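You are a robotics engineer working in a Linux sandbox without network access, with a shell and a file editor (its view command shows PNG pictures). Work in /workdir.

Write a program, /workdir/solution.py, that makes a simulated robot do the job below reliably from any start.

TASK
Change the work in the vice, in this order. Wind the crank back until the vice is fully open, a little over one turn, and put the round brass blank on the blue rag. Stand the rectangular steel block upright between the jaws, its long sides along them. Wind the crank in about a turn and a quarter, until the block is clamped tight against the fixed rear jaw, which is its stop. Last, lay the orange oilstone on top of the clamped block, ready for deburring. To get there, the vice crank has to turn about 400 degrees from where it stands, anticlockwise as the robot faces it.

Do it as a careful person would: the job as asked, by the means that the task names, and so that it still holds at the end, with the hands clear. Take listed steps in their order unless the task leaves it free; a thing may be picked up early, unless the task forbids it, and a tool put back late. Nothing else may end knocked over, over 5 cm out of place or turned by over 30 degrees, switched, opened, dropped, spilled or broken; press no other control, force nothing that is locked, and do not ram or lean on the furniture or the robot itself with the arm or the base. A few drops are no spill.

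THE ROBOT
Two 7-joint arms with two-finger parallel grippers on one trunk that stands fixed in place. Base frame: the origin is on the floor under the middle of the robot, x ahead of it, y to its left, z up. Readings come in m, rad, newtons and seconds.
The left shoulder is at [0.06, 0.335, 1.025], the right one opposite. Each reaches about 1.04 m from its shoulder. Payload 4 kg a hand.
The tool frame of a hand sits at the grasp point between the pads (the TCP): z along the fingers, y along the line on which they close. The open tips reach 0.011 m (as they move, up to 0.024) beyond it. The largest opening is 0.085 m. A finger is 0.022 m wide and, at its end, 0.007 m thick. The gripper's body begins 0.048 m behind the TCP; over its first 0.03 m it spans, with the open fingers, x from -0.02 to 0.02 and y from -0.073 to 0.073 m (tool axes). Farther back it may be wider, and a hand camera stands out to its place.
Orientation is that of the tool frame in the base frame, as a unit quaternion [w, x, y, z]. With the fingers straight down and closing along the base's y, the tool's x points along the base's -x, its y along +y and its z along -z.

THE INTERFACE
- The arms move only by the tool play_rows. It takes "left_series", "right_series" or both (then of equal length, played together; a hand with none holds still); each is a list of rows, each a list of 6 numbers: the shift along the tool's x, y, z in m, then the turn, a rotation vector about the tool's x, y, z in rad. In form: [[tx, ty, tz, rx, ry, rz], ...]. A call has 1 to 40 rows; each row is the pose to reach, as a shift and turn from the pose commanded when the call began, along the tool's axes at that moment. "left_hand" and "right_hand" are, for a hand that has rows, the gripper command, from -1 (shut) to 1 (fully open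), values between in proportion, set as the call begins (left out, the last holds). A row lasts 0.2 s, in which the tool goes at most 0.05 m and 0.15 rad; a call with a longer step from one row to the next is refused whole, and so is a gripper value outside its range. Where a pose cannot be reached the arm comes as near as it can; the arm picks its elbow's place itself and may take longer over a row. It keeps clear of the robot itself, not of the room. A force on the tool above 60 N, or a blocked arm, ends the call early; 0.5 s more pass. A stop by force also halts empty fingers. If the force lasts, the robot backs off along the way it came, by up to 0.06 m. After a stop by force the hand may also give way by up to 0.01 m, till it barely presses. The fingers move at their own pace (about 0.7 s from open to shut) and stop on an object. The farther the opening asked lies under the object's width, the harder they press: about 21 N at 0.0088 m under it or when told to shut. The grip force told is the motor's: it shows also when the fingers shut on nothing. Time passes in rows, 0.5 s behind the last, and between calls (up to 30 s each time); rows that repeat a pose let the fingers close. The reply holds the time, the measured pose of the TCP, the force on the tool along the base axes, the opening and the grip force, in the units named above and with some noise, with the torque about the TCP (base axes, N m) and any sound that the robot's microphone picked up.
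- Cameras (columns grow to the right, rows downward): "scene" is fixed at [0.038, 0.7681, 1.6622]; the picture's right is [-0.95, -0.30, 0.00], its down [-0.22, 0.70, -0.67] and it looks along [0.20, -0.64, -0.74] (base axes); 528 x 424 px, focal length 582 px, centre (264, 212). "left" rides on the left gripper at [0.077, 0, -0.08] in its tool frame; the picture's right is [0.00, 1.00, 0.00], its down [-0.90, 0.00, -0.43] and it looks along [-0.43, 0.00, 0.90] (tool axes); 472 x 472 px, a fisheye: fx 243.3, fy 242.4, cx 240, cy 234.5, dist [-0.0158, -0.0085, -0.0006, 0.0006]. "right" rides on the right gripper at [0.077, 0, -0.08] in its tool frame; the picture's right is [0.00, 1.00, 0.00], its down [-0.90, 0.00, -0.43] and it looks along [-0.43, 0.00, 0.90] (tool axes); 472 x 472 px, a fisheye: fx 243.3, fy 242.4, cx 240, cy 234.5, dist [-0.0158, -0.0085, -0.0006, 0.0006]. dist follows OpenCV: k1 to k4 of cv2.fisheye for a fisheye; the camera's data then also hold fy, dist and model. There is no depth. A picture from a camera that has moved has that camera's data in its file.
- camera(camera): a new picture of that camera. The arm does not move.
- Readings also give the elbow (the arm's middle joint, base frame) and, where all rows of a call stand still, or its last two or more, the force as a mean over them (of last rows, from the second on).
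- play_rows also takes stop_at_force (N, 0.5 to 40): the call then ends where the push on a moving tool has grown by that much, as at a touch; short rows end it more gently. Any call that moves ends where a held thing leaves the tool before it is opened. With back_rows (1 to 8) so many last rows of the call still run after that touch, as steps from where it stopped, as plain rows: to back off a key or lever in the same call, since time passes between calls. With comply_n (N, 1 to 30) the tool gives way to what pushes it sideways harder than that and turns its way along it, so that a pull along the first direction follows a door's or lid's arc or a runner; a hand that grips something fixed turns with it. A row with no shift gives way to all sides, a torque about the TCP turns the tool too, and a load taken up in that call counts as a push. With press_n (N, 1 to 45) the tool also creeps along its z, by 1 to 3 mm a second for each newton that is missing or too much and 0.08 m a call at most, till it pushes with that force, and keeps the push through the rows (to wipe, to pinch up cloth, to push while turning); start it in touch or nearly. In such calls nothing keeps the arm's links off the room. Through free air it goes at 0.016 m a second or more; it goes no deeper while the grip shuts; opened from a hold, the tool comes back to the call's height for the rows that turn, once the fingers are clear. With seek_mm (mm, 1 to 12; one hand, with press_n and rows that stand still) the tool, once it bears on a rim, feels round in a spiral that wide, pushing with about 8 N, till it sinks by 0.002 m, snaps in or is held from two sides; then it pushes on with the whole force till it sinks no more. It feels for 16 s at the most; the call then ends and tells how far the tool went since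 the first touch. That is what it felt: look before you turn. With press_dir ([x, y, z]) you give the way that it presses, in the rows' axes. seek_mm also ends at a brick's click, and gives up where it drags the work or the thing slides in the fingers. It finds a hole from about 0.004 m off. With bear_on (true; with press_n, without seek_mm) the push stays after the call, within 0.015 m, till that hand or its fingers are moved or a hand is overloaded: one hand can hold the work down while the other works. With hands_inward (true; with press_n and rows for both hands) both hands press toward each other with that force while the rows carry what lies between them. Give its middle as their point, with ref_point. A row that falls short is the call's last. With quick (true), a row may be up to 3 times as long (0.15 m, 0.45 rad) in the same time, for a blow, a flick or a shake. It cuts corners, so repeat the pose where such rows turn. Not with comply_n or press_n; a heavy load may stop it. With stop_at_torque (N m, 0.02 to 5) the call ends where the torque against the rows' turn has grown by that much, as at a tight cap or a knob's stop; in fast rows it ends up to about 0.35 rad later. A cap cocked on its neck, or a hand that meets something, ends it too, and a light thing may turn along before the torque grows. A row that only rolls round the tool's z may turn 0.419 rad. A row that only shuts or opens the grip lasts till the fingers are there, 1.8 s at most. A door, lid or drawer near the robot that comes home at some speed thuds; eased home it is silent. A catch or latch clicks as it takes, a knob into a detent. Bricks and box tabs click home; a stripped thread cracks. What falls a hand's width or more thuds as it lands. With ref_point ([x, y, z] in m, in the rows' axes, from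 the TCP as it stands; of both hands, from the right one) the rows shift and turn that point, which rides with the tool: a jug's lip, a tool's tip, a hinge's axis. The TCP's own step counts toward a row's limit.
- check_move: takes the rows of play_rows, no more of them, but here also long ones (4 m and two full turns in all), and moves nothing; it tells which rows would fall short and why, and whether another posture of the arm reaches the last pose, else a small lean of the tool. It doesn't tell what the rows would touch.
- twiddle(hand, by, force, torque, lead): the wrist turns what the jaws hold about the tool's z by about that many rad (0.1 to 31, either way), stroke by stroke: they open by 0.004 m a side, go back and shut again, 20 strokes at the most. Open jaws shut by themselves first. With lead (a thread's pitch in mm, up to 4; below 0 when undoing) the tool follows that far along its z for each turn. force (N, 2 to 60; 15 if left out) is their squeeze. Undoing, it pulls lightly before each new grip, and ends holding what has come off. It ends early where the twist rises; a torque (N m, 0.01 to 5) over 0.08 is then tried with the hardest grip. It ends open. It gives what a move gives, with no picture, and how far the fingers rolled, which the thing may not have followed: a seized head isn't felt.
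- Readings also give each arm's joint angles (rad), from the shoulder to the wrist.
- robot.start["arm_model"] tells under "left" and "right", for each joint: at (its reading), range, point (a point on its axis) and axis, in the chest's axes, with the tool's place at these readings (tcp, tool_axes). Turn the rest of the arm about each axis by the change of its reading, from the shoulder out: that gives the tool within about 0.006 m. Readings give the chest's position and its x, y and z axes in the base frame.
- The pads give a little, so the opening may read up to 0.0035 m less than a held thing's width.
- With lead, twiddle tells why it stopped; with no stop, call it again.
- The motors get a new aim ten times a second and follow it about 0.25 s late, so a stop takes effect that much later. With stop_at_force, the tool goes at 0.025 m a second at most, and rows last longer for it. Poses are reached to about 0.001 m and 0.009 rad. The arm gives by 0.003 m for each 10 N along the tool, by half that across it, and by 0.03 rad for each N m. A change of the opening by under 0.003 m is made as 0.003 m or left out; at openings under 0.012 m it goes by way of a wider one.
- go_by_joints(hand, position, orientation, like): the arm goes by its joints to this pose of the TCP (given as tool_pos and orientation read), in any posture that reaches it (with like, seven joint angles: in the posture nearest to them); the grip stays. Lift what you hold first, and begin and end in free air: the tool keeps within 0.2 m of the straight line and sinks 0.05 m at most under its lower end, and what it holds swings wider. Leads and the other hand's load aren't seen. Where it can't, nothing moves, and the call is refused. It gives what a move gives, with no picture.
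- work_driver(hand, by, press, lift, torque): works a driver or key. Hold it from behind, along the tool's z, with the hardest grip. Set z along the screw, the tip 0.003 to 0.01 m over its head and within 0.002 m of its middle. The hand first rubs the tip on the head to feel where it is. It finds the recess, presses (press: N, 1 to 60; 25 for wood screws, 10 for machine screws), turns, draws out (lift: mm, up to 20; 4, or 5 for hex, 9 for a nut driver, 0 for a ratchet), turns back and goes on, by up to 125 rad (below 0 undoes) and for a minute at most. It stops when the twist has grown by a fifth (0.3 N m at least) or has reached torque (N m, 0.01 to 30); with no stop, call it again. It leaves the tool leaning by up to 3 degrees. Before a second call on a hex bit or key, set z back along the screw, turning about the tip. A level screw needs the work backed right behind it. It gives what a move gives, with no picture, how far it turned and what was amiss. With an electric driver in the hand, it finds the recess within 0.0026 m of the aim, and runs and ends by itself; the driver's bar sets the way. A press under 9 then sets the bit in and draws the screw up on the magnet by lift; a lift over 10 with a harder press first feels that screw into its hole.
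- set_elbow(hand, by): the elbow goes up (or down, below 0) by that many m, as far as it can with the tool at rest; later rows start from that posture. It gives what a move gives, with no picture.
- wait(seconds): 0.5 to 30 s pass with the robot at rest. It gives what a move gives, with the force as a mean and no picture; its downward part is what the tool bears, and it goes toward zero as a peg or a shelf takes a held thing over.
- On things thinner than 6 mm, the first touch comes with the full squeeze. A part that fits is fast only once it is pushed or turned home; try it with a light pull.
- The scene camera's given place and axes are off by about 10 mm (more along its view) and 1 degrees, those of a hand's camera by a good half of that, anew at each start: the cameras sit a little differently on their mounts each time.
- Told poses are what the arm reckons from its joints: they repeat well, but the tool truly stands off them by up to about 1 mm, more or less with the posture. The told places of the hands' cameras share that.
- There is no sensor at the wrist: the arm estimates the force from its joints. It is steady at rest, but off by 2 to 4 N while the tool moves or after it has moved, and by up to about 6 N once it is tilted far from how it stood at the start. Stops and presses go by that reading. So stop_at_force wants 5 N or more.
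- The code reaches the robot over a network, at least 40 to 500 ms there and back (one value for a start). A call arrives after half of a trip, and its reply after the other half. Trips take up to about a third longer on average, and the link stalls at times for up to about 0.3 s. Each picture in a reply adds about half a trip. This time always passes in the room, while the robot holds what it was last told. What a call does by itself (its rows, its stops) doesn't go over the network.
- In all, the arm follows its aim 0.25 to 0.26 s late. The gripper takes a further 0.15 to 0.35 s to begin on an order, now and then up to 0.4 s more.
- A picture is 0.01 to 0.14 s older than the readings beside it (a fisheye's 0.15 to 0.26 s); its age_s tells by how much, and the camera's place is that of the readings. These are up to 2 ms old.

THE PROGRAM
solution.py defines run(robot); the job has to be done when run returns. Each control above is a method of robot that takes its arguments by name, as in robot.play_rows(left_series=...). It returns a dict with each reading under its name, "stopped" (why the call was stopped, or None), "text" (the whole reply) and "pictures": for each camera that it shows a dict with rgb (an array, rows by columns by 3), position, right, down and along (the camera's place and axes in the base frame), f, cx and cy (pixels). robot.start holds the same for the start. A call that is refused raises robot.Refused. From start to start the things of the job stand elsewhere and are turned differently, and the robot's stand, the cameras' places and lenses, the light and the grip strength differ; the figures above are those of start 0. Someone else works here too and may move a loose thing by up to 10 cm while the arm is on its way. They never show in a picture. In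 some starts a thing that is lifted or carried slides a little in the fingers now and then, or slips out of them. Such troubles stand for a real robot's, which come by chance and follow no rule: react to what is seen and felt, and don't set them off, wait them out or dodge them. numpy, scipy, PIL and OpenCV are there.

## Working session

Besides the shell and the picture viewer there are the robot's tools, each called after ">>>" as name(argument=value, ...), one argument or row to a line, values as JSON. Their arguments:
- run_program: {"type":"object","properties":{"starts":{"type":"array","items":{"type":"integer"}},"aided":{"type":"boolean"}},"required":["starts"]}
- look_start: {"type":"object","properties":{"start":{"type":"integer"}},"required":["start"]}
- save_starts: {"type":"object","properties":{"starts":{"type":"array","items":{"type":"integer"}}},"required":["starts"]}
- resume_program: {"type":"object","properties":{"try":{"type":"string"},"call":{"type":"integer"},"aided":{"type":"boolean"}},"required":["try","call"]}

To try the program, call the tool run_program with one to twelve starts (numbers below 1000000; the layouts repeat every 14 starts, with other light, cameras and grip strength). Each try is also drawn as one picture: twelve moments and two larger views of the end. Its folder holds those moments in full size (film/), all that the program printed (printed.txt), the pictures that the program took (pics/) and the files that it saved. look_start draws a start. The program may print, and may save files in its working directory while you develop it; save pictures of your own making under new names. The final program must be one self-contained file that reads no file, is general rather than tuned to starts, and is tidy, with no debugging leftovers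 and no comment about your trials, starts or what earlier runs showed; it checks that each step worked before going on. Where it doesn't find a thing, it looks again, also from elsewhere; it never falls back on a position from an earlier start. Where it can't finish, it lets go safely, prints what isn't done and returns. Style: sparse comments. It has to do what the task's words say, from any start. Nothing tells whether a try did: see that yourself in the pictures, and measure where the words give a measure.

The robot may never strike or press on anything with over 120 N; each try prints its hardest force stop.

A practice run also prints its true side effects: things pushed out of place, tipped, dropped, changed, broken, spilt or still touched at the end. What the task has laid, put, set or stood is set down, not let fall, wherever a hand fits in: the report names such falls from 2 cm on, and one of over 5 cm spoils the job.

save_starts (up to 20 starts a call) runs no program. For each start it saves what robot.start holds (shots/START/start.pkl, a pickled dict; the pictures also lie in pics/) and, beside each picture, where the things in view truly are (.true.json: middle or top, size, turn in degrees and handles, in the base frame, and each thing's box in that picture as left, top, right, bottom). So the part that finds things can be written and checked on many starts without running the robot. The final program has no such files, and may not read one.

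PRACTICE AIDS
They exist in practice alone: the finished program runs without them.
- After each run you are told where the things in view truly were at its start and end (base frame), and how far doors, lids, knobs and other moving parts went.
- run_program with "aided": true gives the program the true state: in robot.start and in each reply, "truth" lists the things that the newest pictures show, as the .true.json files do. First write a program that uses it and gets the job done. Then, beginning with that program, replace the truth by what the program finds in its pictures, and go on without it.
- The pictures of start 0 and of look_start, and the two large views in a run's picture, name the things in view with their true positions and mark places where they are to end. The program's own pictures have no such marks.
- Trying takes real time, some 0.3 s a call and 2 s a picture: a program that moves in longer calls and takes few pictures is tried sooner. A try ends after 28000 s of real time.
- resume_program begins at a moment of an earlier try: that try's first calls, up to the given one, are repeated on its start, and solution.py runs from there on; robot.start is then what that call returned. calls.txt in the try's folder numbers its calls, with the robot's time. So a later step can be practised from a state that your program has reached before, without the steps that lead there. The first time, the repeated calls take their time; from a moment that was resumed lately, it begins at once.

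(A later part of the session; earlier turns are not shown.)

>>> run_program(
  starts=[200,201,202,203,204,205,206,207,208,209,210,211],
)

```text
start 200: the program ran to its end; ended at 570 s after 250 calls; force stops 0; side effects: none; picture: runs/018_start200/film.png
truly, at the start (base frame, m): vice crank middle [0.392, -0.146, 0.907], turned to 399.6 degrees (shut 0.0, open 3312.0); short brass blank middle [0.505, -0.107, 0.925], turned 180.0 degrees; blue rag middle [0.516, 0.13, 0.863], its own corners [[0.409, 0.221, 0.863], [0.429, 0.023, 0.866], [0.625, 0.04, 0.864], [0.608, 0.236, 0.863]], 100% lying open; milled steel block middle [0.67, -0.035, 0.89], turned -60.0 degrees; vice jaws top [0.502, -0.13, 0.905], turned -90.0 degrees; oilstone middle [0.669, -0.145, 0.872], turned 15.0 degrees; vice jaw middle [0.467, -0.13, 0.922], slid to 0.0056 (shut -0.002, open 0.046); gauge lever middle [0.511, 0.376, 1.157], turned to 0.0 degrees (shut 0.0, open 70.0); gauge on button middle [0.532, 0.412, 1.093], slid to -0.0 (shut 0.0, open 0.004); gauge zero button middle [0.532, 0.448, 1.093], slid to -0.0 (shut 0.0, open 0.004); gauge probe middle [0.565, 0.43, 1.055], slid to 0.0 (shut 0.0, open 0.105); cleaner start button middle [0.672, 0.078, 0.902], slid to -0.0 (shut 0.0, open 0.004); cleaner timer middle [0.665, 0.188, 0.9], turned to -45.0 degrees (shut -45.0, open 45.0); cleaner stop button middle [0.672, 0.043, 0.902], slid to -0.0 (shut 0.0, open 0.004); cleaner power switch middle [0.667, 0.236, 0.898], turned to -22.0 degrees (shut -22.0, open 22.0); scrap tin middle [0.78, -0.18, 0.89], turned -90.0 degrees
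truly, at the end (base frame, m): vice crank middle [0.392, -0.155, 0.887], turned to 453.1 degrees (shut 0.0, open 3312.0); short brass blank middle [0.511, 0.132, 0.882], turned -151.0 degrees; blue rag middle [0.516, 0.13, 0.863], its own corners [[0.409, 0.221, 0.863], [0.429, 0.023, 0.866], [0.625, 0.04, 0.864], [0.608, 0.236, 0.863]], 100% lying open; milled steel block middle [0.505, -0.129, 0.935], turned -90.0 degrees; vice jaws top [0.502, -0.13, 0.905], turned -90.0 degrees; oilstone middle [0.506, -0.128, 0.977], turned 90.0 degrees; gauge lever middle [0.511, 0.376, 1.157], turned to 0.0 degrees (shut 0.0, open 70.0); height gauge middle [0.59, 0.43, 1.047], turned -90.0 degrees
truly, parts that move: vice crank turns from 0 (shut) to 3312 (open) degrees: 399.6 at the start, 0 to 453.2 on the way, 453.1 at the end; vice jaw slides from -2 (shut) to 46 (open) mm: 5.6 at the start, 0 to 6.3 on the way, 6.3 at the end; gauge lever turns from 0 (shut) to 70 (open) degrees: 0 at the start, 0 to 0 on the way, 0 at the end; gauge on button slides from 0 (shut) to 4 (open) mm: -0 at the start, -0 to -0 on the way, -0 at the end; gauge zero button slides from 0 (shut) to 4 (open) mm: -0 at the start, -0 to -0 on the way, -0 at the end; gauge probe slides from 0 (shut) to 105 (open) mm: 0 at the start, 0 to 0 on the way, 0 at the end; cleaner start button slides from 0 (shut) to 4 (open) mm: -0 at the start, -0 to -0 on the way, -0 at the end; cleaner timer turns from -45 (shut) to 45 (open) degrees: -45 at the start, -45 to -45 on the way, -45 at the end
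Done.

start 201: the program ran to its end; ended at 612 s after 245 calls; force stops 0; side effects: none; picture: runs/018_start201/film.png
truly, at the start (base frame, m): vice crank middle [0.386, -0.027, 0.907], turned to 399.6 degrees (shut 0.0, open 3312.0); short brass blank middle [0.494, -0.079, 0.925], turned 135.0 degrees; blue rag middle [0.669, 0.081, 0.863], its own corners [[0.657, 0.221, 0.863], [0.532, 0.066, 0.866], [0.682, -0.059, 0.864], [0.809, 0.091, 0.863]], 100% lying open; milled steel block middle [0.668, -0.182, 0.89], turned 112.0 degrees; vice jaws top [0.475, -0.093, 0.905], turned -135.0 degrees; oilstone middle [0.616, -0.121, 0.872], turned -130.0 degrees; vice jaw middle [0.451, -0.069, 0.922], slid to 0.0056 (shut -0.002, open 0.046); emergency stop middle [0.687, -0.354, 1.335], slid to 0.0 (shut 0.0, open 0.008)
truly, at the end (base frame, m): vice crank middle [0.38, -0.033, 0.885], turned to 457.1 degrees (shut 0.0, open 3312.0); short brass blank middle [0.669, 0.084, 0.882], turned 149.0 degrees; blue rag middle [0.669, 0.081, 0.863], its own corners [[0.657, 0.221, 0.863], [0.532, 0.067, 0.866], [0.682, -0.059, 0.864], [0.809, 0.091, 0.863]], 100% lying open; milled steel block middle [0.478, -0.095, 0.935], turned 45.0 degrees; vice jaws top [0.475, -0.093, 0.905], turned -135.0 degrees; oilstone middle [0.478, -0.096, 0.977], turned -135.0 degrees
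truly, parts that move: vice crank turns from 0 (shut) to 3312 (open) degrees: 399.6 at the start, 0 to 459 on the way, 457.1 at the end; vice jaw slides from -2 (shut) to 46 (open) mm: 5.6 at the start, 0 to 6.4 on the way, 6.3 at the end; emergency stop slides from 0 (shut) to 8 (open) mm: 0 at the start, 0 to 0 on the way, 0 at the end; cleaner stop button slides from 0 (shut) to 4 (open) mm: -0 at the start, -0 to -0 on the way, -0 at the end; cleaner start button slides from 0 (shut) to 4 (open) mm: -0 at the start, -0 to -0 on the way, -0 at the end; cleaner timer turns from -45 (shut) to 45 (open) degrees: -45 at the start, -45 to -45 on the way, -45 at the end; cleaner lid turns from 0 (shut) to 104 (open) degrees: -0 at the start, -0 to -0 on the way, -0 at the end; cleaner power switch turns from -22 (shut) to 22 (open) degrees: -22 at the start, -22 to -22 on the way, -22 at the end
Done.

start 202: the program ran to its end; ended at 577 s after 230 calls; force stops 0; side effects: none; picture: runs/018_start202/film.png
truly, at the start (base frame, m): vice crank middle [0.351, -0.063, 0.907], turned to 399.6 degrees (shut 0.0, open 3312.0); short brass blank middle [0.458, -0.114, 0.925], turned 135.0 degrees; blue rag middle [0.634, 0.045, 0.863], its own corners [[0.622, 0.185, 0.863], [0.497, 0.031, 0.866], [0.647, -0.095, 0.864], [0.774, 0.055, 0.863]], 100% lying open; milled steel block middle [0.617, -0.163, 0.89], turned -63.0 degrees; vice jaws top [0.44, -0.129, 0.905], turned -135.0 degrees; oilstone middle [0.541, -0.296, 0.872], turned -114.0 degrees; vice jaw middle [0.415, -0.104, 0.922], slid to 0.0056 (shut -0.002, open 0.046); scrap tin middle [0.601, -0.361, 0.89], turned -135.0 degrees; steel offcut middle [0.596, -0.343, 0.871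], turned -135.0 degrees; steel offcut middle [0.588, -0.373, 0.868], turned -135.0 degrees; steel offcut middle [0.618, -0.365, 0.869], turned -135.0 degrees; cleaner stop button middle [0.682, -0.126, 0.902], slid to -0.0 (shut 0.0, open 0.004); shut button middle [0.733, -0.33, 1.335], slid to -0.0 (shut 0.0, open 0.004); cleaner start button middle [0.707, -0.101, 0.902], slid to -0.0 (shut 0.0, open 0.004); open button middle [0.772, -0.291, 1.335], slid to -0.0 (shut 0.0, open 0.004); cleaner timer middle [0.78, -0.019, 0.9], turned to -45.0 degrees (shut -45.0, open 45.0)
truly, at the end (base frame, m): vice crank middle [0.345, -0.069, 0.884], turned to 458.3 degrees (shut 0.0, open 3312.0); short brass blank middle [0.634, 0.049, 0.882], turned 150.0 degrees; blue rag middle [0.634, 0.045, 0.863], its own corners [[0.622, 0.185, 0.863], [0.497, 0.031, 0.866], [0.647, -0.095, 0.864], [0.774, 0.055, 0.863]], 100% lying open; milled steel block middle [0.441, -0.132, 0.935], turned -135.0 degrees; vice jaws top [0.44, -0.129, 0.905], turned -135.0 degrees; oilstone middle [0.442, -0.131, 0.977], turned -135.0 degrees
truly, parts that move: vice crank turns from 0 (shut) to 3312 (open) degrees: 399.6 at the start, 0.1 to 458.5 on the way, 458.3 at the end; vice jaw slides from -2 (shut) to 46 (open) mm: 5.6 at the start, 0 to 6.4 on the way, 6.4 at the end; cleaner stop button slides from 0 (shut) to 4 (open) mm: -0 at the start, -0 to -0 on the way, -0 at the end; shut button slides from 0 (shut) to 4 (open) mm: -0 at the start, -0 to -0 on the way, -0 at the end; cleaner start button slides from 0 (shut) to 4 (open) mm: -0 at the start, -0 to -0 on the way, -0 at the end; open button slides from 0 (shut) to 4 (open) mm: -0 at the start, -0 to -0 on the way, -0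 at the end; cleaner timer turns from -45 (shut) to 45 (open) degrees: -45 at the start, -45 to -45 on the way, -45 at the end; cleaner lid turns from 0 (shut) to 104 (open) degrees: -0 at the start, -0 to -0 on the way, -0 at the end
Done.

start 203: the program ran to its end; ended at 803 s after 314 calls; force stops 0; side effects: none; picture: runs/018_start203/film.png
truly, at the start (base frame, m): vice crank middle [0.292, 0.254, 0.907], turned to 399.6 degrees (shut 0.0, open 3312.0); short brass blank middle [0.405, 0.293, 0.925], turned 180.0 degrees; blue rag middle [0.416, 0.53, 0.863], its own corners [[0.309, 0.621, 0.863], [0.329, 0.423, 0.866], [0.525, 0.44, 0.864], [0.508, 0.636, 0.863]], 100% lying open; milled steel block middle [0.608, 0.338, 0.89], turned 88.0 degrees; vice jaws top [0.402, 0.27, 0.905], turned -90.0 degrees; oilstone middle [0.602, 0.206, 0.872], turned 92.0 degrees; vice jaw middle [0.367, 0.27, 0.922], slid to 0.0056 (shut -0.002, open 0.046); gauge lever middle [0.411, 0.776, 1.157], turned to 0.0 degrees (shut 0.0, open 70.0); cleaner stop button middle [0.572, 0.443, 0.902], slid to -0.0 (shut 0.0, open 0.004); cleaner start button middle [0.572, 0.478, 0.902], slid to -0.0 (shut 0.0, open 0.004); scrap tin middle [0.68, 0.22, 0.89], turned -90.0 degrees; emergency stop middle [0.736, 0.235, 1.335], slid to 0.0 (shut 0.0, open 0.008); cleaner timer middle [0.565, 0.588, 0.9], turned to -45.0 degrees (shut -45.0, open 45.0); steel offcut middle [0.664, 0.229, 0.871], turned -90.0 degrees; gauge on button middle [0.432, 0.812, 1.093], slid to -0.0 (shut 0.0, open 0.004); cleaner lid middle [0.684, 0.54, 1.031], turned to -0.0 degrees (shut 0.0, open 104.0)
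truly, at the end (base frame, m): vice crank middle [0.292, 0.245, 0.884], turned to 458.6 degrees (shut 0.0, open 3312.0); short brass blank middle [0.419, 0.532, 0.882], turned -150.0 degrees; blue rag middle [0.416, 0.53, 0.863], its own corners [[0.309, 0.621, 0.863], [0.329, 0.423, 0.866], [0.525, 0.44, 0.864], [0.508, 0.636, 0.863]], 100% lying open; milled steel block middle [0.405, 0.27, 0.935], turned -90.0 degrees; vice jaws top [0.402, 0.27, 0.905], turned -90.0 degrees; oilstone middle [0.405, 0.272, 0.977], turned 90.0 degrees
truly, parts that move: vice crank turns from 0 (shut) to 3312 (open) degrees: 399.6 at the start, -0 to 458.7 on the way, 458.6 at the end; vice jaw slides from -2 (shut) to 46 (open) mm: 5.6 at the start, 0 to 6.4 on the way, 6.4 at the end; gauge lever turns from 0 (shut) to 70 (open) degrees: 0 at the start, 0 to 0 on the way, 0 at the end; cleaner stop button slides from 0 (shut) to 4 (open) mm: -0 at the start, -0 to -0 on the way, -0 at the end; cleaner start button slides from 0 (shut) to 4 (open) mm: -0 at the start, -0 to -0 on the way, -0 at the end; emergency stop slides from 0 (shut) to 8 (open) mm: 0 at the start, 0 to 0 on the way, 0 at the end; cleaner timer turns from -45 (shut) to 45 (open) degrees: -45 at the start, -45 to -45 on the way, -45 at the end; gauge on button slides from 0 (shut) to 4 (open) mm: -0 at the start, -0 to -0 on the way, -0 at the end
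Could not yet stand the block between the jaws: the block is not in the fingers
Could not yet stand the block between the jaws: the block is not yet in its place
Done.

start 204: the program ran to its end; ended at 596 s after 267 calls; force stops 0; side effects: none; picture: runs/018_start204/film.png
truly, at the start (base frame, m): vice crank middle [0.292, 0.154, 0.907], turned to 399.6 degrees (shut 0.0, open 3312.0); short brass blank middle [0.405, 0.193, 0.925], turned 180.0 degrees; blue rag middle [0.416, 0.43, 0.863], its own corners [[0.309, 0.521, 0.863], [0.329, 0.323, 0.866], [0.525, 0.34, 0.864], [0.508, 0.536, 0.863]], 100% lying open; milled steel block middle [0.586, 0.251, 0.89], turned -96.0 degrees; vice jaws top [0.402, 0.17, 0.905], turned -90.0 degrees; oilstone middle [0.551, 0.076, 0.872], turned 54.0 degrees; gauge lever middle [0.411, 0.676, 1.157], turned to 0.0 degrees (shut 0.0, open 70.0); vice jaw middle [0.367, 0.17, 0.922], slid to 0.0056 (shut -0.002, open 0.046); gauge on button middle [0.432, 0.712, 1.093], slid to -0.0 (shut 0.0, open 0.004); cleaner lid middle [0.684, 0.44, 1.031], turned to -0.0 degrees (shut 0.0, open 104.0); cleaner timer middle [0.565, 0.488, 0.9], turned to -45.0 degrees (shut -45.0, open 45.0); cleaner start button middle [0.572, 0.378, 0.902], slid to -0.0 (shut 0.0, open 0.004); gauge probe middle [0.465, 0.73, 1.055], slid to 0.0 (shut 0.0, open 0.105); cleaner power switch middle [0.567, 0.536, 0.898], turned to -22.0 degrees (shut -22.0, open 22.0); cleaner stop button middle [0.572, 0.343, 0.902], slid to -0.0 (shut 0.0, open 0.004); gauge zero button middle [0.432, 0.748, 1.093], slid to -0.0 (shut 0.0, open 0.004)
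truly, at the end (base frame, m): vice crank middle [0.292, 0.145, 0.884], turned to 458.8 degrees (shut 0.0, open 3312.0); short brass blank middle [0.418, 0.432, 0.882], turned -122.0 degrees; blue rag middle [0.416, 0.43, 0.863], its own corners [[0.309, 0.521, 0.863], [0.329, 0.323, 0.866], [0.525, 0.34, 0.864], [0.508, 0.536, 0.863]], 100% lying open; milled steel block middle [0.405, 0.169, 0.935], turned -90.0 degrees; vice jaws top [0.402, 0.17, 0.905], turned -90.0 degrees; oilstone middle [0.405, 0.169, 0.977], turned 90.0 degrees; gauge lever middle [0.411, 0.676, 1.157], turned to 0.0 degrees (shut 0.0, open 70.0)
truly, parts that move: vice crank turns from 0 (shut) to 3312 (open) degrees: 399.6 at the start, 0 to 458.9 on the way, 458.8 at the end; gauge lever turns from 0 (shut) to 70 (open) degrees: 0 at the start, 0 to 0 on the way, 0 at the end; vice jaw slides from -2 (shut) to 46 (open) mm: 5.6 at the start, 0 to 6.4 on the way, 6.4 at the end; gauge on button slides from 0 (shut) to 4 (open) mm: -0 at the start, -0 to -0 on the way, -0 at the end; cleaner lid turns from 0 (shut) to 104 (open) degrees: -0 at the start, -0 to -0 on the way, -0 at the end; cleaner timer turns from -45 (shut) to 45 (open) degrees: -45 at the start, -45 to -45 on the way, -45 at the end; cleaner start button slides from 0 (shut) to 4 (open) mm: -0 at the start, -0 to -0 on the way, -0 at the end; gauge probe slides from 0 (shut) to 105 (open) mm: 0 at the start, 0 to 0 on the way, 0 at the end
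Could not yet stand the block between the jaws: the block has been moved
Done.

start 205: the program ran to its end; ended at 545 s after 226 calls; force stops 0; side effects: none; picture: runs/018_start205/film.png
truly, at the start (base frame, m): vice crank middle [0.316, -0.027, 0.907], turned to 399.6 degrees (shut 0.0, open 3312.0); short brass blank middle [0.423, -0.079, 0.925], turned 135.0 degrees; blue rag middle [0.598, 0.08, 0.863], its own corners [[0.587, 0.221, 0.863], [0.461, 0.066, 0.866], [0.612, -0.059, 0.864], [0.738, 0.091, 0.863]], 100% lying open; milled steel block middle [0.528, -0.148, 0.89], turned 140.0 degrees; vice jaws top [0.404, -0.093, 0.905], turned -135.0 degrees; oilstone middle [0.418, -0.251, 0.872], turned 115.0 degrees; vice jaw middle [0.38, -0.069, 0.922], slid to 0.0056 (shut -0.002, open 0.046); gauge lever middle [0.768, 0.259, 1.157], turned to 0.0 degrees (shut 0.0, open 70.0); cleaner stop button middle [0.647, -0.091, 0.902], slid to -0.0 (shut 0.0, open 0.004); cleaner start button middle [0.671, -0.066, 0.902], slid to -0.0 (shut 0.0, open 0.004); cleaner timer middle [0.745, 0.016, 0.9], turned to -45.0 degrees (shut -45.0, open 45.0); gauge on button middle [0.809, 0.269, 1.093], slid to -0.0 (shut 0.0, open 0.004); scrap tin middle [0.566, -0.325, 0.89], turned -135.0 degrees; steel offcut middle [0.561, -0.308, 0.871], turned -135.0 degrees; cleaner power switch middle [0.78, 0.049, 0.898], turned to -22.0 degrees (shut -22.0, open 22.0); steel offcut middle [0.583, -0.33, 0.869], turned -135.0 degrees
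truly, at the end (base frame, m): vice crank middle [0.309, -0.033, 0.884], turned to 458.9 degrees (shut 0.0, open 3312.0); short brass blank middle [0.596, 0.085, 0.882], turned 150.0 degrees; blue rag middle [0.598, 0.08, 0.863], its own corners [[0.587, 0.221, 0.863], [0.461, 0.066, 0.866], [0.612, -0.059, 0.864], [0.738, 0.091, 0.863]], 100% lying open; milled steel block middle [0.407, -0.095, 0.935], turned 45.0 degrees; vice jaws top [0.404, -0.093, 0.905], turned -135.0 degrees; oilstone middle [0.408, -0.095, 0.977], turned 45.0 degrees
truly, parts that move: vice crank turns from 0 (shut) to 3312 (open) degrees: 399.6 at the start, 0 to 459 on the way, 458.9 at the end; vice jaw slides from -2 (shut) to 46 (open) mm: 5.6 at the start, 0 to 6.4 on the way, 6.4 at the end; gauge lever turns from 0 (shut) to 70 (open) degrees: 0 at the start, 0 to 0 on the way, 0 at the end; cleaner stop button slides from 0 (shut) to 4 (open) mm: -0 at the start, -0 to -0 on the way, -0 at the end; cleaner start button slides from 0 (shut) to 4 (open) mm: -0 at the start, -0 to -0 on the way, -0 at the end; cleaner timer turns from -45 (shut) to 45 (open) degrees: -45 at the start, -45 to -45 on the way, -45 at the end; gauge on button slides from 0 (shut) to 4 (open) mm: -0 at the start, -0 to -0 on the way, -0 at the end; cleaner power switch turns from -22 (shut) to 22 (open) degrees: -22 at the start, -22 to -22 on the way, -22 at the end
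Done.

start 206: the program ran to its end; ended at 604 s after 226 calls; force stops 0; side effects: none; picture: runs/018_start206/film.png
truly, at the start (base frame, m): vice crank middle [0.316, -0.027, 0.907], turned to 399.6 degrees (shut 0.0, open 3312.0); short brass blank middle [0.423, -0.079, 0.925], turned 135.0 degrees; blue rag middle [0.598, 0.081, 0.863], its own corners [[0.587, 0.221, 0.863], [0.461, 0.066, 0.866], [0.612, -0.059, 0.864], [0.738, 0.091, 0.863]], 100% lying open; milled steel block middle [0.614, -0.172, 0.89], turned 151.0 degrees; vice jaws top [0.404, -0.093, 0.905], turned -135.0 degrees; oilstone middle [0.608, -0.418, 0.872], turned 60.0 degrees; vice jaw middle [0.38, -0.069, 0.922], slid to 0.0056 (shut -0.002, open 0.046); cleaner stop button middle [0.647, -0.091, 0.902], slid to -0.0 (shut 0.0, open 0.004); emergency stop middle [0.616, -0.354, 1.335], slid to 0.0 (shut 0.0, open 0.008); gauge lever middle [0.768, 0.259, 1.157], turned to 0.0 degrees (shut 0.0, open 70.0); cleaner timer middle [0.745, 0.016, 0.9], turned to -45.0 degrees (shut -45.0, open 45.0); cleaner lid middle [0.795, -0.101, 1.031], turned to -0.0 degrees (shut 0.0, open 104.0); cleaner power switch middle [0.78, 0.049, 0.898], turned to -22.0 degrees (shut -22.0, open 22.0); gauge on button middle [0.809, 0.269, 1.093], slid to -0.0 (shut 0.0, open 0.004); ultrasonic cleaner middle [0.799, -0.106, 0.944], turned -135.0 degrees; gauge zero button middle [0.834, 0.295, 1.093], slid to -0.0 (shut 0.0, open 0.004)
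truly, at the end (base frame, m): vice crank middle [0.309, -0.033, 0.884], turned to 458.8 degrees (shut 0.0, open 3312.0); short brass blank middle [0.6, 0.084, 0.882], turned 118.0 degrees; blue rag middle [0.598, 0.081, 0.863], its own corners [[0.587, 0.221, 0.863], [0.461, 0.066, 0.866], [0.612, -0.059, 0.864], [0.738, 0.091, 0.863]], 100% lying open; milled steel block middle [0.407, -0.095, 0.935], turned -135.0 degrees; vice jaws top [0.404, -0.093, 0.905], turned -135.0 degrees; oilstone middle [0.408, -0.095, 0.977], turned -135.0 degrees
truly, parts that move: vice crank turns from 0 (shut) to 3312 (open) degrees: 399.6 at the start, 0 to 459 on the way, 458.8 at the end; vice jaw slides from -2 (shut) to 46 (open) mm: 5.6 at the start, 0 to 6.4 on the way, 6.4 at the end; cleaner stop button slides from 0 (shut) to 4 (open) mm: -0 at the start, -0 to -0 on the way, -0 at the end; emergency stop slides from 0 (shut) to 8 (open) mm: 0 at the start, 0 to 0 on the way, 0 at the end; gauge lever turns from 0 (shut) to 70 (open) degrees: 0 at the start, 0 to 0 on the way, 0 at the end; cleaner timer turns from -45 (shut) to 45 (open) degrees: -45 at the start, -45 to -45 on the way, -45 at the end; cleaner lid turns from 0 (shut) to 104 (open) degrees: -0 at the start, -0 to -0 on the way, -0 at the end; cleaner power switch turns from -22 (shut) to 22 (open) degrees: -22 at the start, -22 to -22 on the way, -22 at the end
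Done.

start 207: the program ran to its end; ended at 628 s after 271 calls; force stops 0; side effects: none; picture: runs/018_start207/film.png
truly, at the start (base frame, m): vice crank middle [0.242, -0.196, 0.907], turned to 399.6 degrees (shut 0.0, open 3312.0); short brass blank middle [0.355, -0.157, 0.925], turned 180.0 degrees; blue rag middle [0.366, 0.08, 0.863], its own corners [[0.259, 0.171, 0.863], [0.279, -0.027, 0.866], [0.475, -0.01, 0.864], [0.458, 0.186, 0.863]], 100% lying open; milled steel block middle [0.503, -0.092, 0.89], turned -54.0 degrees; vice jaws top [0.352, -0.18, 0.905], turned -90.0 degrees; oilstone middle [0.557, -0.243, 0.872], turned 89.0 degrees; gauge lever middle [0.361, 0.326, 1.157], turned to 0.0 degrees (shut 0.0, open 70.0); vice jaw middle [0.317, -0.18, 0.922], slid to 0.0056 (shut -0.002, open 0.046); cleaner lid middle [0.634, 0.09, 1.031], turned to -0.0 degrees (shut 0.0, open 104.0); gauge on button middle [0.382, 0.362, 1.093], slid to -0.0 (shut 0.0, open 0.004); cleaner start button middle [0.522, 0.028, 0.902], slid to -0.0 (shut 0.0, open 0.004); cleaner stop button middle [0.522, -0.007, 0.902], slid to -0.0 (shut 0.0, open 0.004); gauge zero button middle [0.382, 0.398, 1.093], slid to -0.0 (shut 0.0, open 0.004); cleaner timer middle [0.515, 0.138, 0.9], turned to -45.0 degrees (shut -45.0, open 45.0); gauge probe middle [0.415, 0.38, 1.055], slid to 0.0 (shut 0.0, open 0.105); cleaner power switch middle [0.517, 0.186, 0.898], turned to -22.0 degrees (shut -22.0, open 22.0)
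truly, at the end (base frame, m): vice crank middle [0.242, -0.205, 0.887], turned to 451.9 degrees (shut 0.0, open 3312.0); short brass blank middle [0.366, 0.082, 0.882], turned -150.0 degrees; blue rag middle [0.366, 0.08, 0.863], its own corners [[0.259, 0.171, 0.863], [0.279, -0.027, 0.866], [0.475, -0.01, 0.864], [0.458, 0.186, 0.863]], 100% lying open; milled steel block middle [0.355, -0.18, 0.935], turned -90.0 degrees; vice jaws top [0.352, -0.18, 0.905], turned -90.0 degrees; oilstone middle [0.355, -0.181, 0.977], turned -90.0 degrees; gauge zero button middle [0.382, 0.398, 1.093], slid to -0.0 (shut 0.0, open 0.004); gauge lever middle [0.361, 0.326, 1.157], turned to 0.0 degrees (shut 0.0, open 70.0); gauge on button middle [0.382, 0.362, 1.093], slid to -0.0 (shut 0.0, open 0.004); gauge probe middle [0.415, 0.38, 1.055], slid to 0.0 (shut 0.0, open 0.105)
truly, parts that move: vice crank turns from 0 (shut) to 3312 (open) degrees: 399.6 at the start, -0 to 452 on the way, 451.9 at the end; gauge lever turns from 0 (shut) to 70 (open) degrees: 0 at the start, 0 to 0 on the way, 0 at the end; vice jaw slides from -2 (shut) to 46 (open) mm: 5.6 at the start, -0 to 6.3 on the way, 6.3 at the end; cleaner lid turns from 0 (shut) to 104 (open) degrees: -0 at the start, -0 to -0 on the way, -0 at the end; gauge on button slides from 0 (shut) to 4 (open) mm: -0 at the start, -0 to -0 on the way, -0 at the end; cleaner start button slides from 0 (shut) to 4 (open) mm: -0 at the start, -0 to -0 on the way, -0 at the end; cleaner stop button slides from 0 (shut) to 4 (open) mm: -0 at the start, -0 to -0 on the way, -0 at the end; gauge zero button slides from 0 (shut) to 4 (open) mm: -0 at the start, -0 to -0 on the way, -0 at the end
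Done.

start 208: the program ran to its end; ended at 801 s after 321 calls; force stops 0; side effects: none; picture: runs/018_start208/film.png
truly, at the start (base frame, m): vice crank middle [0.292, 0.254, 0.907], turned to 399.6 degrees (shut 0.0, open 3312.0); short brass blank middle [0.405, 0.293, 0.925], turned 180.0 degrees; blue rag middle [0.416, 0.53, 0.863], its own corners [[0.309, 0.621, 0.863], [0.329, 0.423, 0.866], [0.525, 0.44, 0.864], [0.508, 0.636, 0.863]], 100% lying open; milled steel block middle [0.542, 0.324, 0.89], turned -127.0 degrees; vice jaws top [0.402, 0.27, 0.905], turned -90.0 degrees; oilstone middle [0.697, 0.363, 0.872], turned -42.0 degrees; vice jaw middle [0.367, 0.27, 0.922], slid to 0.0056 (shut -0.002, open 0.046); scrap tin middle [0.68, 0.22, 0.89], turned -90.0 degrees; gauge lever middle [0.411, 0.776, 1.157], turned to 0.0 degrees (shut 0.0, open 70.0); cleaner stop button middle [0.572, 0.443, 0.902], slid to -0.0 (shut 0.0, open 0.004); cleaner start button middle [0.572, 0.478, 0.902], slid to -0.0 (shut 0.0, open 0.004); steel offcut middle [0.696, 0.229, 0.869], turned -90.0 degrees; cleaner lid middle [0.684, 0.54, 1.031], turned to -0.0 degrees (shut 0.0, open 104.0); cleaner timer middle [0.565, 0.588, 0.9], turned to -45.0 degrees (shut -45.0, open 45.0); gauge on button middle [0.432, 0.812, 1.093], slid to -0.0 (shut 0.0, open 0.004); cleaner power switch middle [0.567, 0.636, 0.898], turned to -22.0 degrees (shut -22.0, open 22.0)
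truly, at the end (base frame, m): vice crank middle [0.292, 0.245, 0.884], turned to 459.1 degrees (shut 0.0, open 3312.0); short brass blank middle [0.42, 0.534, 0.882], turned -151.0 degrees; blue rag middle [0.416, 0.53, 0.863], its own corners [[0.309, 0.621, 0.863], [0.329, 0.423, 0.866], [0.525, 0.44, 0.864], [0.508, 0.636, 0.863]], 100% lying open; milled steel block middle [0.405, 0.27, 0.935], turned 90.0 degrees; vice jaws top [0.402, 0.27, 0.905], turned -90.0 degrees; oilstone middle [0.405, 0.269, 0.977], turned -90.0 degrees
truly, parts that move: vice crank turns from 0 (shut) to 3312 (open) degrees: 399.6 at the start, -0 to 459.1 on the way, 459.1 at the end; vice jaw slides from -2 (shut) to 46 (open) mm: 5.6 at the start, -0 to 6.4 on the way, 6.4 at the end; gauge lever turns from 0 (shut) to 70 (open) degrees: 0 at the start, 0 to 0 on the way, 0 at the end; cleaner stop button slides from 0 (shut) to 4 (open) mm: -0 at the start, -0 to -0 on the way, -0 at the end; cleaner start button slides from 0 (shut) to 4 (open) mm: -0 at the start, -0 to -0 on the way, -0 at the end; cleaner lid turns from 0 (shut) to 104 (open) degrees: -0 at the start, -0 to -0 on the way, -0 at the end; cleaner timer turns from -45 (shut) to 45 (open) degrees: -45 at the start, -45 to -45 on the way, -45 at the end; gauge on button slides from 0 (shut) to 4 (open) mm: -0 at the start, -0 to -0 on the way, -0 at the end
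Could not yet stand the block between the jaws: the block is not in the fingers
Could not yet stand the block between the jaws: the block is not yet in its place
Done.

start 209: the program ran to its end; ended at 621 s after 252 calls; force stops 0; side effects: none; picture: runs/018_start209/film.png
truly, at the start (base frame, m): vice crank middle [0.457, 0.044, 0.907], turned to 399.6 degrees (shut 0.0, open 3312.0); short brass blank middle [0.564, -0.008, 0.925], turned 135.0 degrees; blue rag middle [0.74, 0.151, 0.863], its own corners [[0.728, 0.292, 0.863], [0.603, 0.137, 0.866], [0.753, 0.011, 0.864], [0.88, 0.161, 0.863]], 100% lying open; milled steel block middle [0.751, -0.138, 0.89], turned -171.0 degrees; vice jaws top [0.546, -0.023, 0.905], turned -135.0 degrees; oilstone middle [0.632, -0.131, 0.872], turned 79.0 degrees; vice jaw middle [0.521, 0.002, 0.922], slid to 0.0056 (shut -0.002, open 0.046); scrap tin middle [0.707, -0.254, 0.89], turned -135.0 degrees; steel offcut middle [0.702, -0.237, 0.871], turned -135.0 degrees; steel offcut middle [0.694, -0.267, 0.868], turned -135.0 degrees; steel offcut middle [0.725, -0.259, 0.869], turned -135.0 degrees
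truly, at the end (base frame, m): vice crank middle [0.451, 0.037, 0.884], turned to 459.0 degrees (shut 0.0, open 3312.0); short brass blank middle [0.738, 0.155, 0.882], turned 150.0 degrees; blue rag middle [0.74, 0.151, 0.863], its own corners [[0.728, 0.291, 0.863], [0.603, 0.137, 0.866], [0.753, 0.011, 0.864], [0.88, 0.161, 0.863]], 100% lying open; milled steel block middle [0.554, -0.019, 0.935], turned -135.0 degrees; vice jaws top [0.546, -0.023, 0.905], turned -135.0 degrees; oilstone middle [0.561, -0.013, 0.977], turned 45.0 degrees
truly, parts that move: vice crank turns from 0 (shut) to 3312 (open) degrees: 399.6 at the start, 0.1 to 459 on the way, 459 at the end; vice jaw slides from -2 (shut) to 46 (open) mm: 5.6 at the start, 0 to 6.4 on the way, 6.4 at the end; cleaner stop button slides from 0 (shut) to 4 (open) mm: -0 at the start, -0 to -0 on the way, -0 at the end; cleaner start button slides from 0 (shut) to 4 (open) mm: -0 at the start, -0 to -0 on the way, -0 at the end; cleaner timer turns from -45 (shut) to 45 (open) degrees: -45 at the start, -45 to -45 on the way, -45 at the end; cleaner lid turns from 0 (shut) to 104 (open) degrees: -0 at the start, -0 to -0 on the way, -0 at the end; cleaner power switch turns from -22 (shut) to 22 (open) degrees: -22 at the start, -22 to -22 on the way, -22 at the end; shut button slides from 0 (shut) to 4 (open) mm: -0 at the start, -0 to -0 on the way, -0 at the end
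Done.

start 210: the program ran to its end; ended at 553 s after 249 calls; force stops 0; side effects: none; picture: runs/018_start210/film.png
truly, at the start (base frame, m): vice crank middle [0.242, 0.154, 0.907], turned to 399.6 degrees (shut 0.0, open 3312.0); short brass blank middle [0.355, 0.193, 0.925], turned 180.0 degrees; blue rag middle [0.366, 0.43, 0.863], its own corners [[0.259, 0.521, 0.863], [0.279, 0.323, 0.866], [0.475, 0.34, 0.864], [0.458, 0.536, 0.863]], 100% lying open; milled steel block middle [0.352, 0.28, 0.89], turned 79.0 degrees; vice jaws top [0.352, 0.17, 0.905], turned -90.0 degrees; oilstone middle [0.429, 0.069, 0.872], turned -1.0 degrees; gauge lever middle [0.361, 0.676, 1.157], turned to 0.0 degrees (shut 0.0, open 70.0); vice jaw middle [0.317, 0.17, 0.922], slid to 0.0056 (shut -0.002, open 0.046); gauge on button middle [0.382, 0.712, 1.093], slid to -0.0 (shut 0.0, open 0.004); cleaner stop button middle [0.522, 0.343, 0.902], slid to -0.0 (shut 0.0, open 0.004); cleaner start button middle [0.522, 0.378, 0.902], slid to -0.0 (shut 0.0, open 0.004); cleaner lid middle [0.634, 0.44, 1.031], turned to -0.0 degrees (shut 0.0, open 104.0); cleaner timer middle [0.515, 0.488, 0.9], turned to -45.0 degrees (shut -45.0, open 45.0); gauge zero button middle [0.382, 0.748, 1.093], slid to -0.0 (shut 0.0, open 0.004); gauge probe middle [0.415, 0.73, 1.055], slid to 0.0 (shut 0.0, open 0.105); scrap tin middle [0.63, 0.12, 0.89], turned -90.0 degrees
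truly, at the end (base frame, m): vice crank middle [0.242, 0.145, 0.884], turned to 459.3 degrees (shut 0.0, open 3312.0); short brass blank middle [0.363, 0.433, 0.882], turned -150.0 degrees; blue rag middle [0.366, 0.43, 0.863], its own corners [[0.259, 0.521, 0.863], [0.279, 0.323, 0.866], [0.475, 0.34, 0.864], [0.458, 0.536, 0.863]], 100% lying open; milled steel block middle [0.355, 0.171, 0.935], turned 90.0 degrees; vice jaws top [0.352, 0.17, 0.905], turned -90.0 degrees; oilstone middle [0.355, 0.171, 0.977], turned -90.0 degrees; gauge probe middle [0.415, 0.73, 1.055], slid to 0.0 (shut 0.0, open 0.105)
truly, parts that move: vice crank turns from 0 (shut) to 3312 (open) degrees: 399.6 at the start, 0 to 459.4 on the way, 459.3 at the end; gauge lever turns from 0 (shut) to 70 (open) degrees: 0 at the start, 0 to 0 on the way, 0 at the end; vice jaw slides from -2 (shut) to 46 (open) mm: 5.6 at the start, 0 to 6.4 on the way, 6.4 at the end; gauge on button slides from 0 (shut) to 4 (open) mm: -0 at the start, -0 to -0 on the way, -0 at the end; cleaner stop button slides from 0 (shut) to 4 (open) mm: -0 at the start, -0 to -0 on the way, -0 at the end; cleaner start button slides from 0 (shut) to 4 (open) mm: -0 at the start, -0 to -0 on the way, -0 at the end; cleaner lid turns from 0 (shut) to 104 (open) degrees: -0 at the start, -0 to -0 on the way, -0 at the end; cleaner timer turns from -45 (shut) to 45 (open) degrees: -45 at the start, -45 to -45 on the way, -45 at the end
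Done.

start 211: the program ran to its end; ended at 599 s after 235 calls; force stops 0; side effects: none; picture: runs/018_start211/film.png
truly, at the start (base frame, m): vice crank middle [0.351, -0.062, 0.907], turned to 399.6 degrees (shut 0.0, open 3312.0); short brass blank middle [0.458, -0.114, 0.925], turned 135.0 degrees; blue rag middle [0.634, 0.045, 0.863], its own corners [[0.622, 0.185, 0.863], [0.497, 0.031, 0.866], [0.647, -0.095, 0.864], [0.774, 0.055, 0.863]], 100% lying open; milled steel block middle [0.623, -0.223, 0.89], turned 34.0 degrees; vice jaws top [0.44, -0.129, 0.905], turned -135.0 degrees; oilstone middle [0.525, -0.061, 0.872], turned 124.0 degrees; vice jaw middle [0.415, -0.104, 0.922], slid to 0.0056 (shut -0.002, open 0.046); scrap tin middle [0.601, -0.361, 0.89], turned -135.0 degrees; steel offcut middle [0.596, -0.343, 0.871], turned -135.0 degrees; steel offcut middle [0.588, -0.373, 0.868], turned -135.0 degrees; steel offcut middle [0.619, -0.365, 0.869], turned -135.0 degrees; open button middle [0.772, -0.291, 1.335], slid to -0.0 (shut 0.0, open 0.004); cleaner stop button middle [0.682, -0.126, 0.902], slid to -0.0 (shut 0.0, open 0.004)
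truly, at the end (base frame, m): vice crank middle [0.345, -0.069, 0.884], turned to 458.1 degrees (shut 0.0, open 3312.0); short brass blank middle [0.635, 0.048, 0.882], turned 150.0 degrees; blue rag middle [0.634, 0.045, 0.863], its own corners [[0.622, 0.185, 0.863], [0.497, 0.031, 0.866], [0.647, -0.095, 0.864], [0.774, 0.055, 0.863]], 100% lying open; milled steel block middle [0.442, -0.13, 0.935], turned 45.0 degrees; vice jaws top [0.44, -0.129, 0.905], turned -135.0 degrees; oilstone middle [0.444, -0.13, 0.977], turned 45.0 degrees
truly, parts that move: vice crank turns from 0 (shut) to 3312 (open) degrees: 399.6 at the start, -0 to 458.2 on the way, 458.1 at the end; vice jaw slides from -2 (shut) to 46 (open) mm: 5.6 at the start, 0 to 6.4 on the way, 6.4 at the end; open button slides from 0 (shut) to 4 (open) mm: -0 at the start, -0 to -0 on the way, -0 at the end; cleaner stop button slides from 0 (shut) to 4 (open) mm: -0 at the start, -0 to -0 on the way, -0 at the end; cleaner start button slides from 0 (shut) to 4 (open) mm: -0 at the start, -0 to -0 on the way, -0 at the end; cleaner timer turns from -45 (shut) to 45 (open) degrees: -45 at the start, -45 to -45 on the way, -45 at the end; cleaner lid turns from 0 (shut) to 104 (open) degrees: -0 at the start, -0 to -0 on the way, -0 at the end; cleaner power switch turns from -22 (shut) to 22 (open) degrees: -22 at the start, -22 to -22 on the way, -22 at the end
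Done.
```

View /workdir/runs/018_start209/film.png

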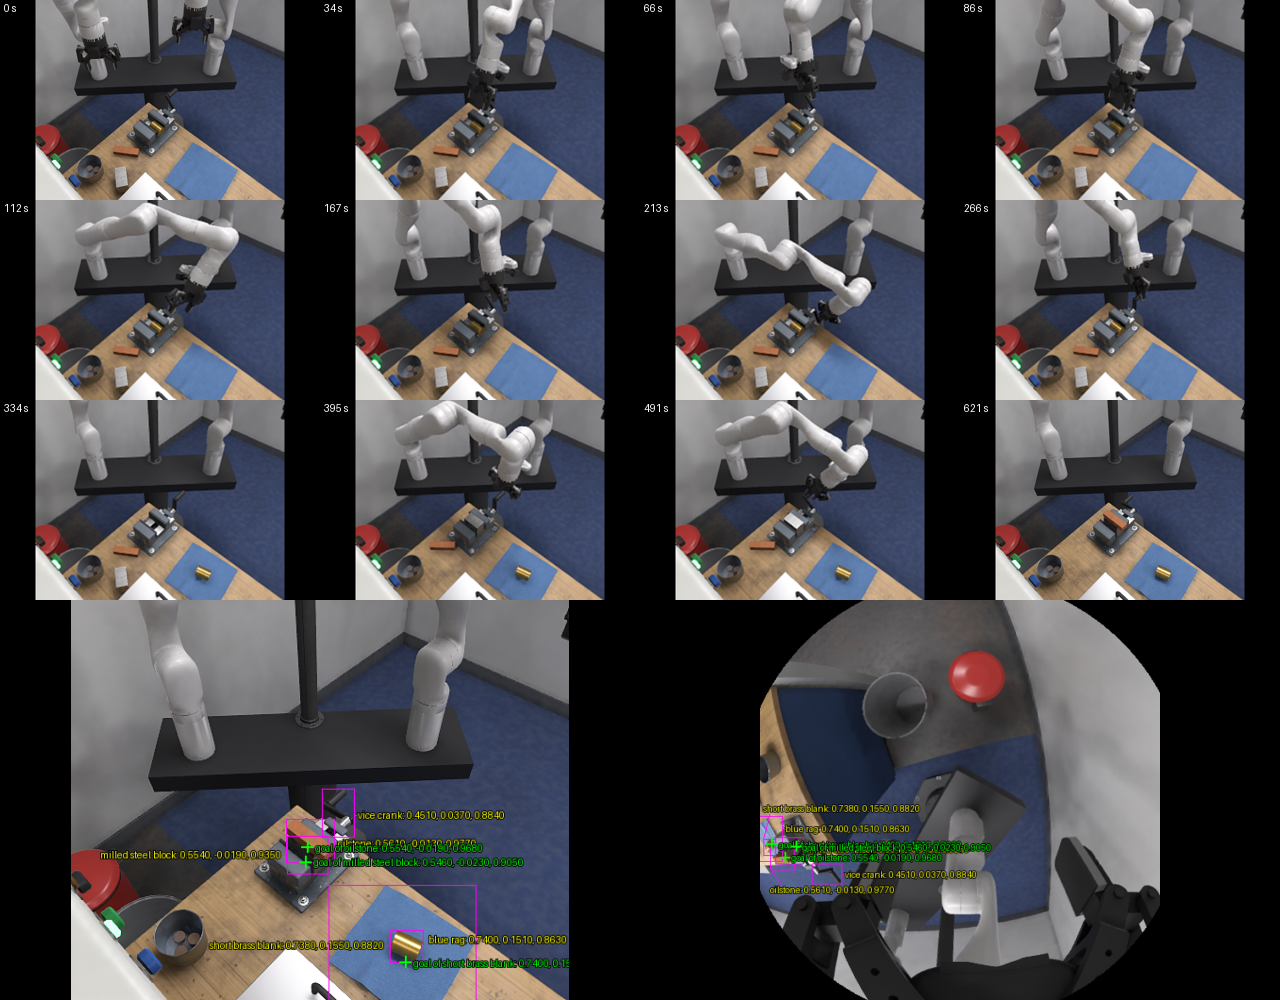

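View /workdir/runs/018_start203/film.png

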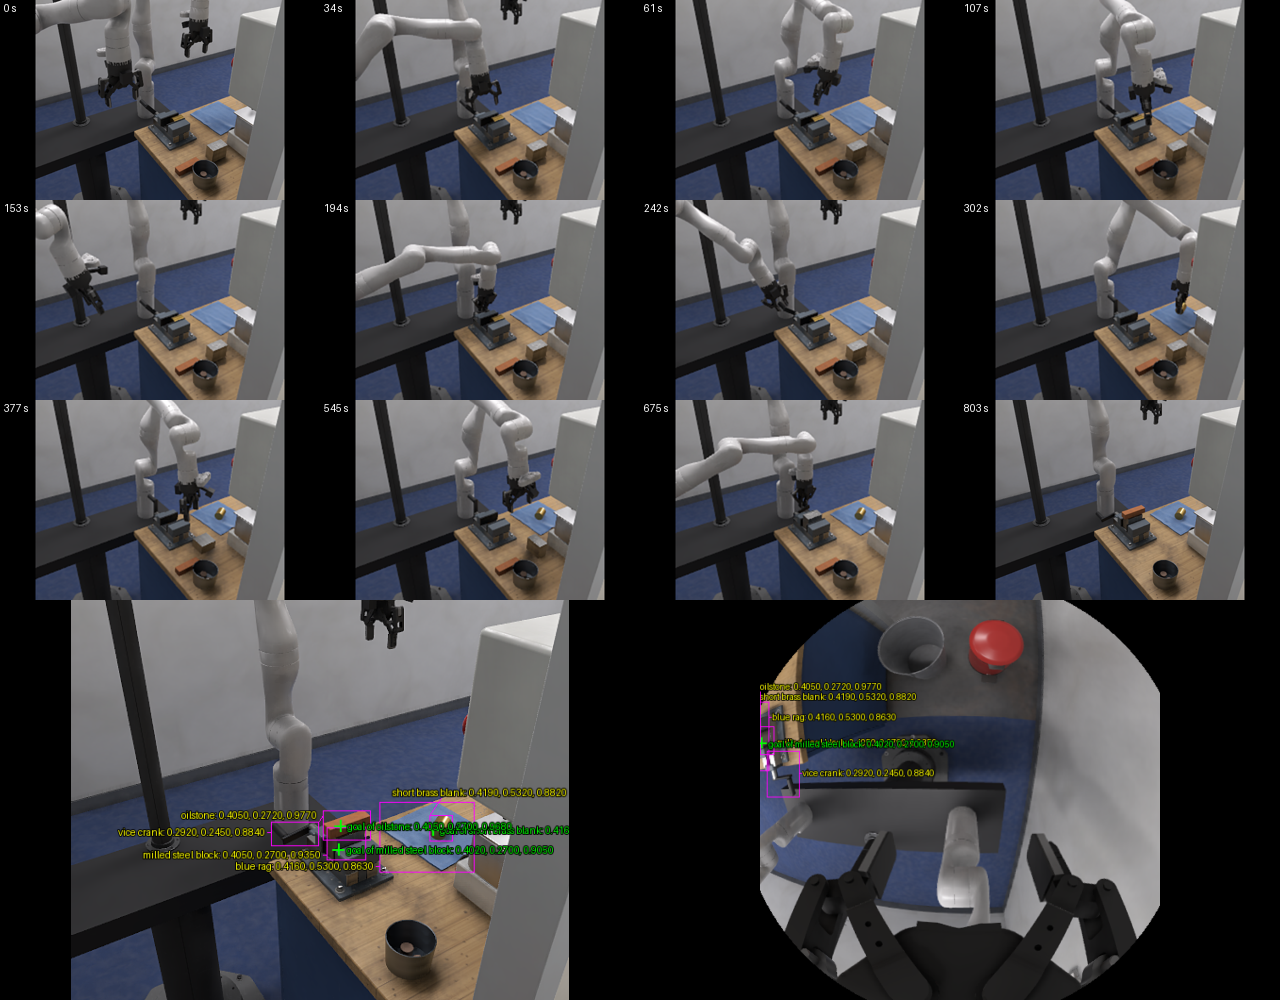

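```bash
cd /workdir && ls runs/018_start209 runs/018_start209/pics | head -50 | tr '\n' ' '
```

```text
runs/018_start209: calls.txt film film.png pics printed.txt solution.py  runs/018_start209/pics: 000_left.json 000_left.png 000_right.json 000_right.png 000_scene.json 000_scene.png 002_left.json 002_left.png 009_left.json 009_left.png 015_left.json 015_left.png 019_left.json 019_left.png 023_left.json 023_left.png 030_left.json 030_left.png 039_right.json 039_right.png 043_right.json 043_right.png 049_right.json 049_right.png 055_right.json 055_right.png 061_right.json 061_right.png 065_right.json 065_right.png 068_right.json 068_right.png 072_right.json 072_right.png 138_left.json 138_left.png 144_left.json 144_left.png 148_left.json 148_left.png 158_left.json 
```

```bash
cd /workdir && md5sum solution.py && wc -l solution.py && python3 -m py_compile solution.py && echo compiled && grep -nE "open\(|pickle|truth|imwrite|\.save\(|np\.load|json" solution.py; echo "--- comments:"; grep -nE "^\s*#|  # " solution.py | head -60; echo "--- prints:"; grep -n "print(" solution.py; ls; ls -d runs/* 2>/dev/null | tail -5
```

```text
06c6a70288c1b4e968f2ba7c11d5ebe9  solution.py
1698 solution.py
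compiled
--- comments:
39:# Boxes as (low corner, high corner) in the vice's frame.
42:    ((0.160, 0.148, 0.0), (0.400, 0.392, 0.065)),      # cleaner: base and controls
43:    ((0.185, 0.150, 0.0), (0.400, 0.390, 0.175)),      # cleaner: tank
44:    ((0.200, 0.215, 0.0), (0.230, 0.325, 0.215)),      # cleaner: handle
45:    ((-0.035, 0.460, 0.0), (0.200, 0.660, 0.380)),     # height gauge
46:    ((0.355, -0.095, 0.405), (0.500, 0.365, 0.620)),   # control panel over the bench
47:    ((0.342, -0.065, 0.445), (0.360, 0.345, 0.505)),   # its buttons
48:    ((0.318, -0.060, 0.448), (0.360, -0.008, 0.500)),  # its emergency stop
49:    ((0.485, -0.170, -0.800), (1.200, 1.200, 1.000)),  # the machine behind the bench
50:    ((-2.000, -1.200, -0.800), (1.200, -1.060, 1.000)),  # the side wall
454:# How far a fit may shift a frame along its axes and turn it about them.
462:# Tints as log(red / green) and log(green / blue), with their spread; all but the wood's are relative to it.
746:    # The vice
808:    # The bench
832:    # Loose things
1302:    # Moving about
1332:    # Looking
1432:    # The crank
1505:    # Loose things
--- prints:
1690:                print(f"Could not yet {STEPS[step]}: {trouble}")
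1694:        print("Not done: " + "; ".join(STEPS[step] for step in self.left()) if self.left() else "Done.")
__pycache__
dev
old
pics
runs
shots
solution.py
src
start0
runs/018_start207
runs/018_start208
runs/018_start209
runs/018_start210
runs/018_start211
```

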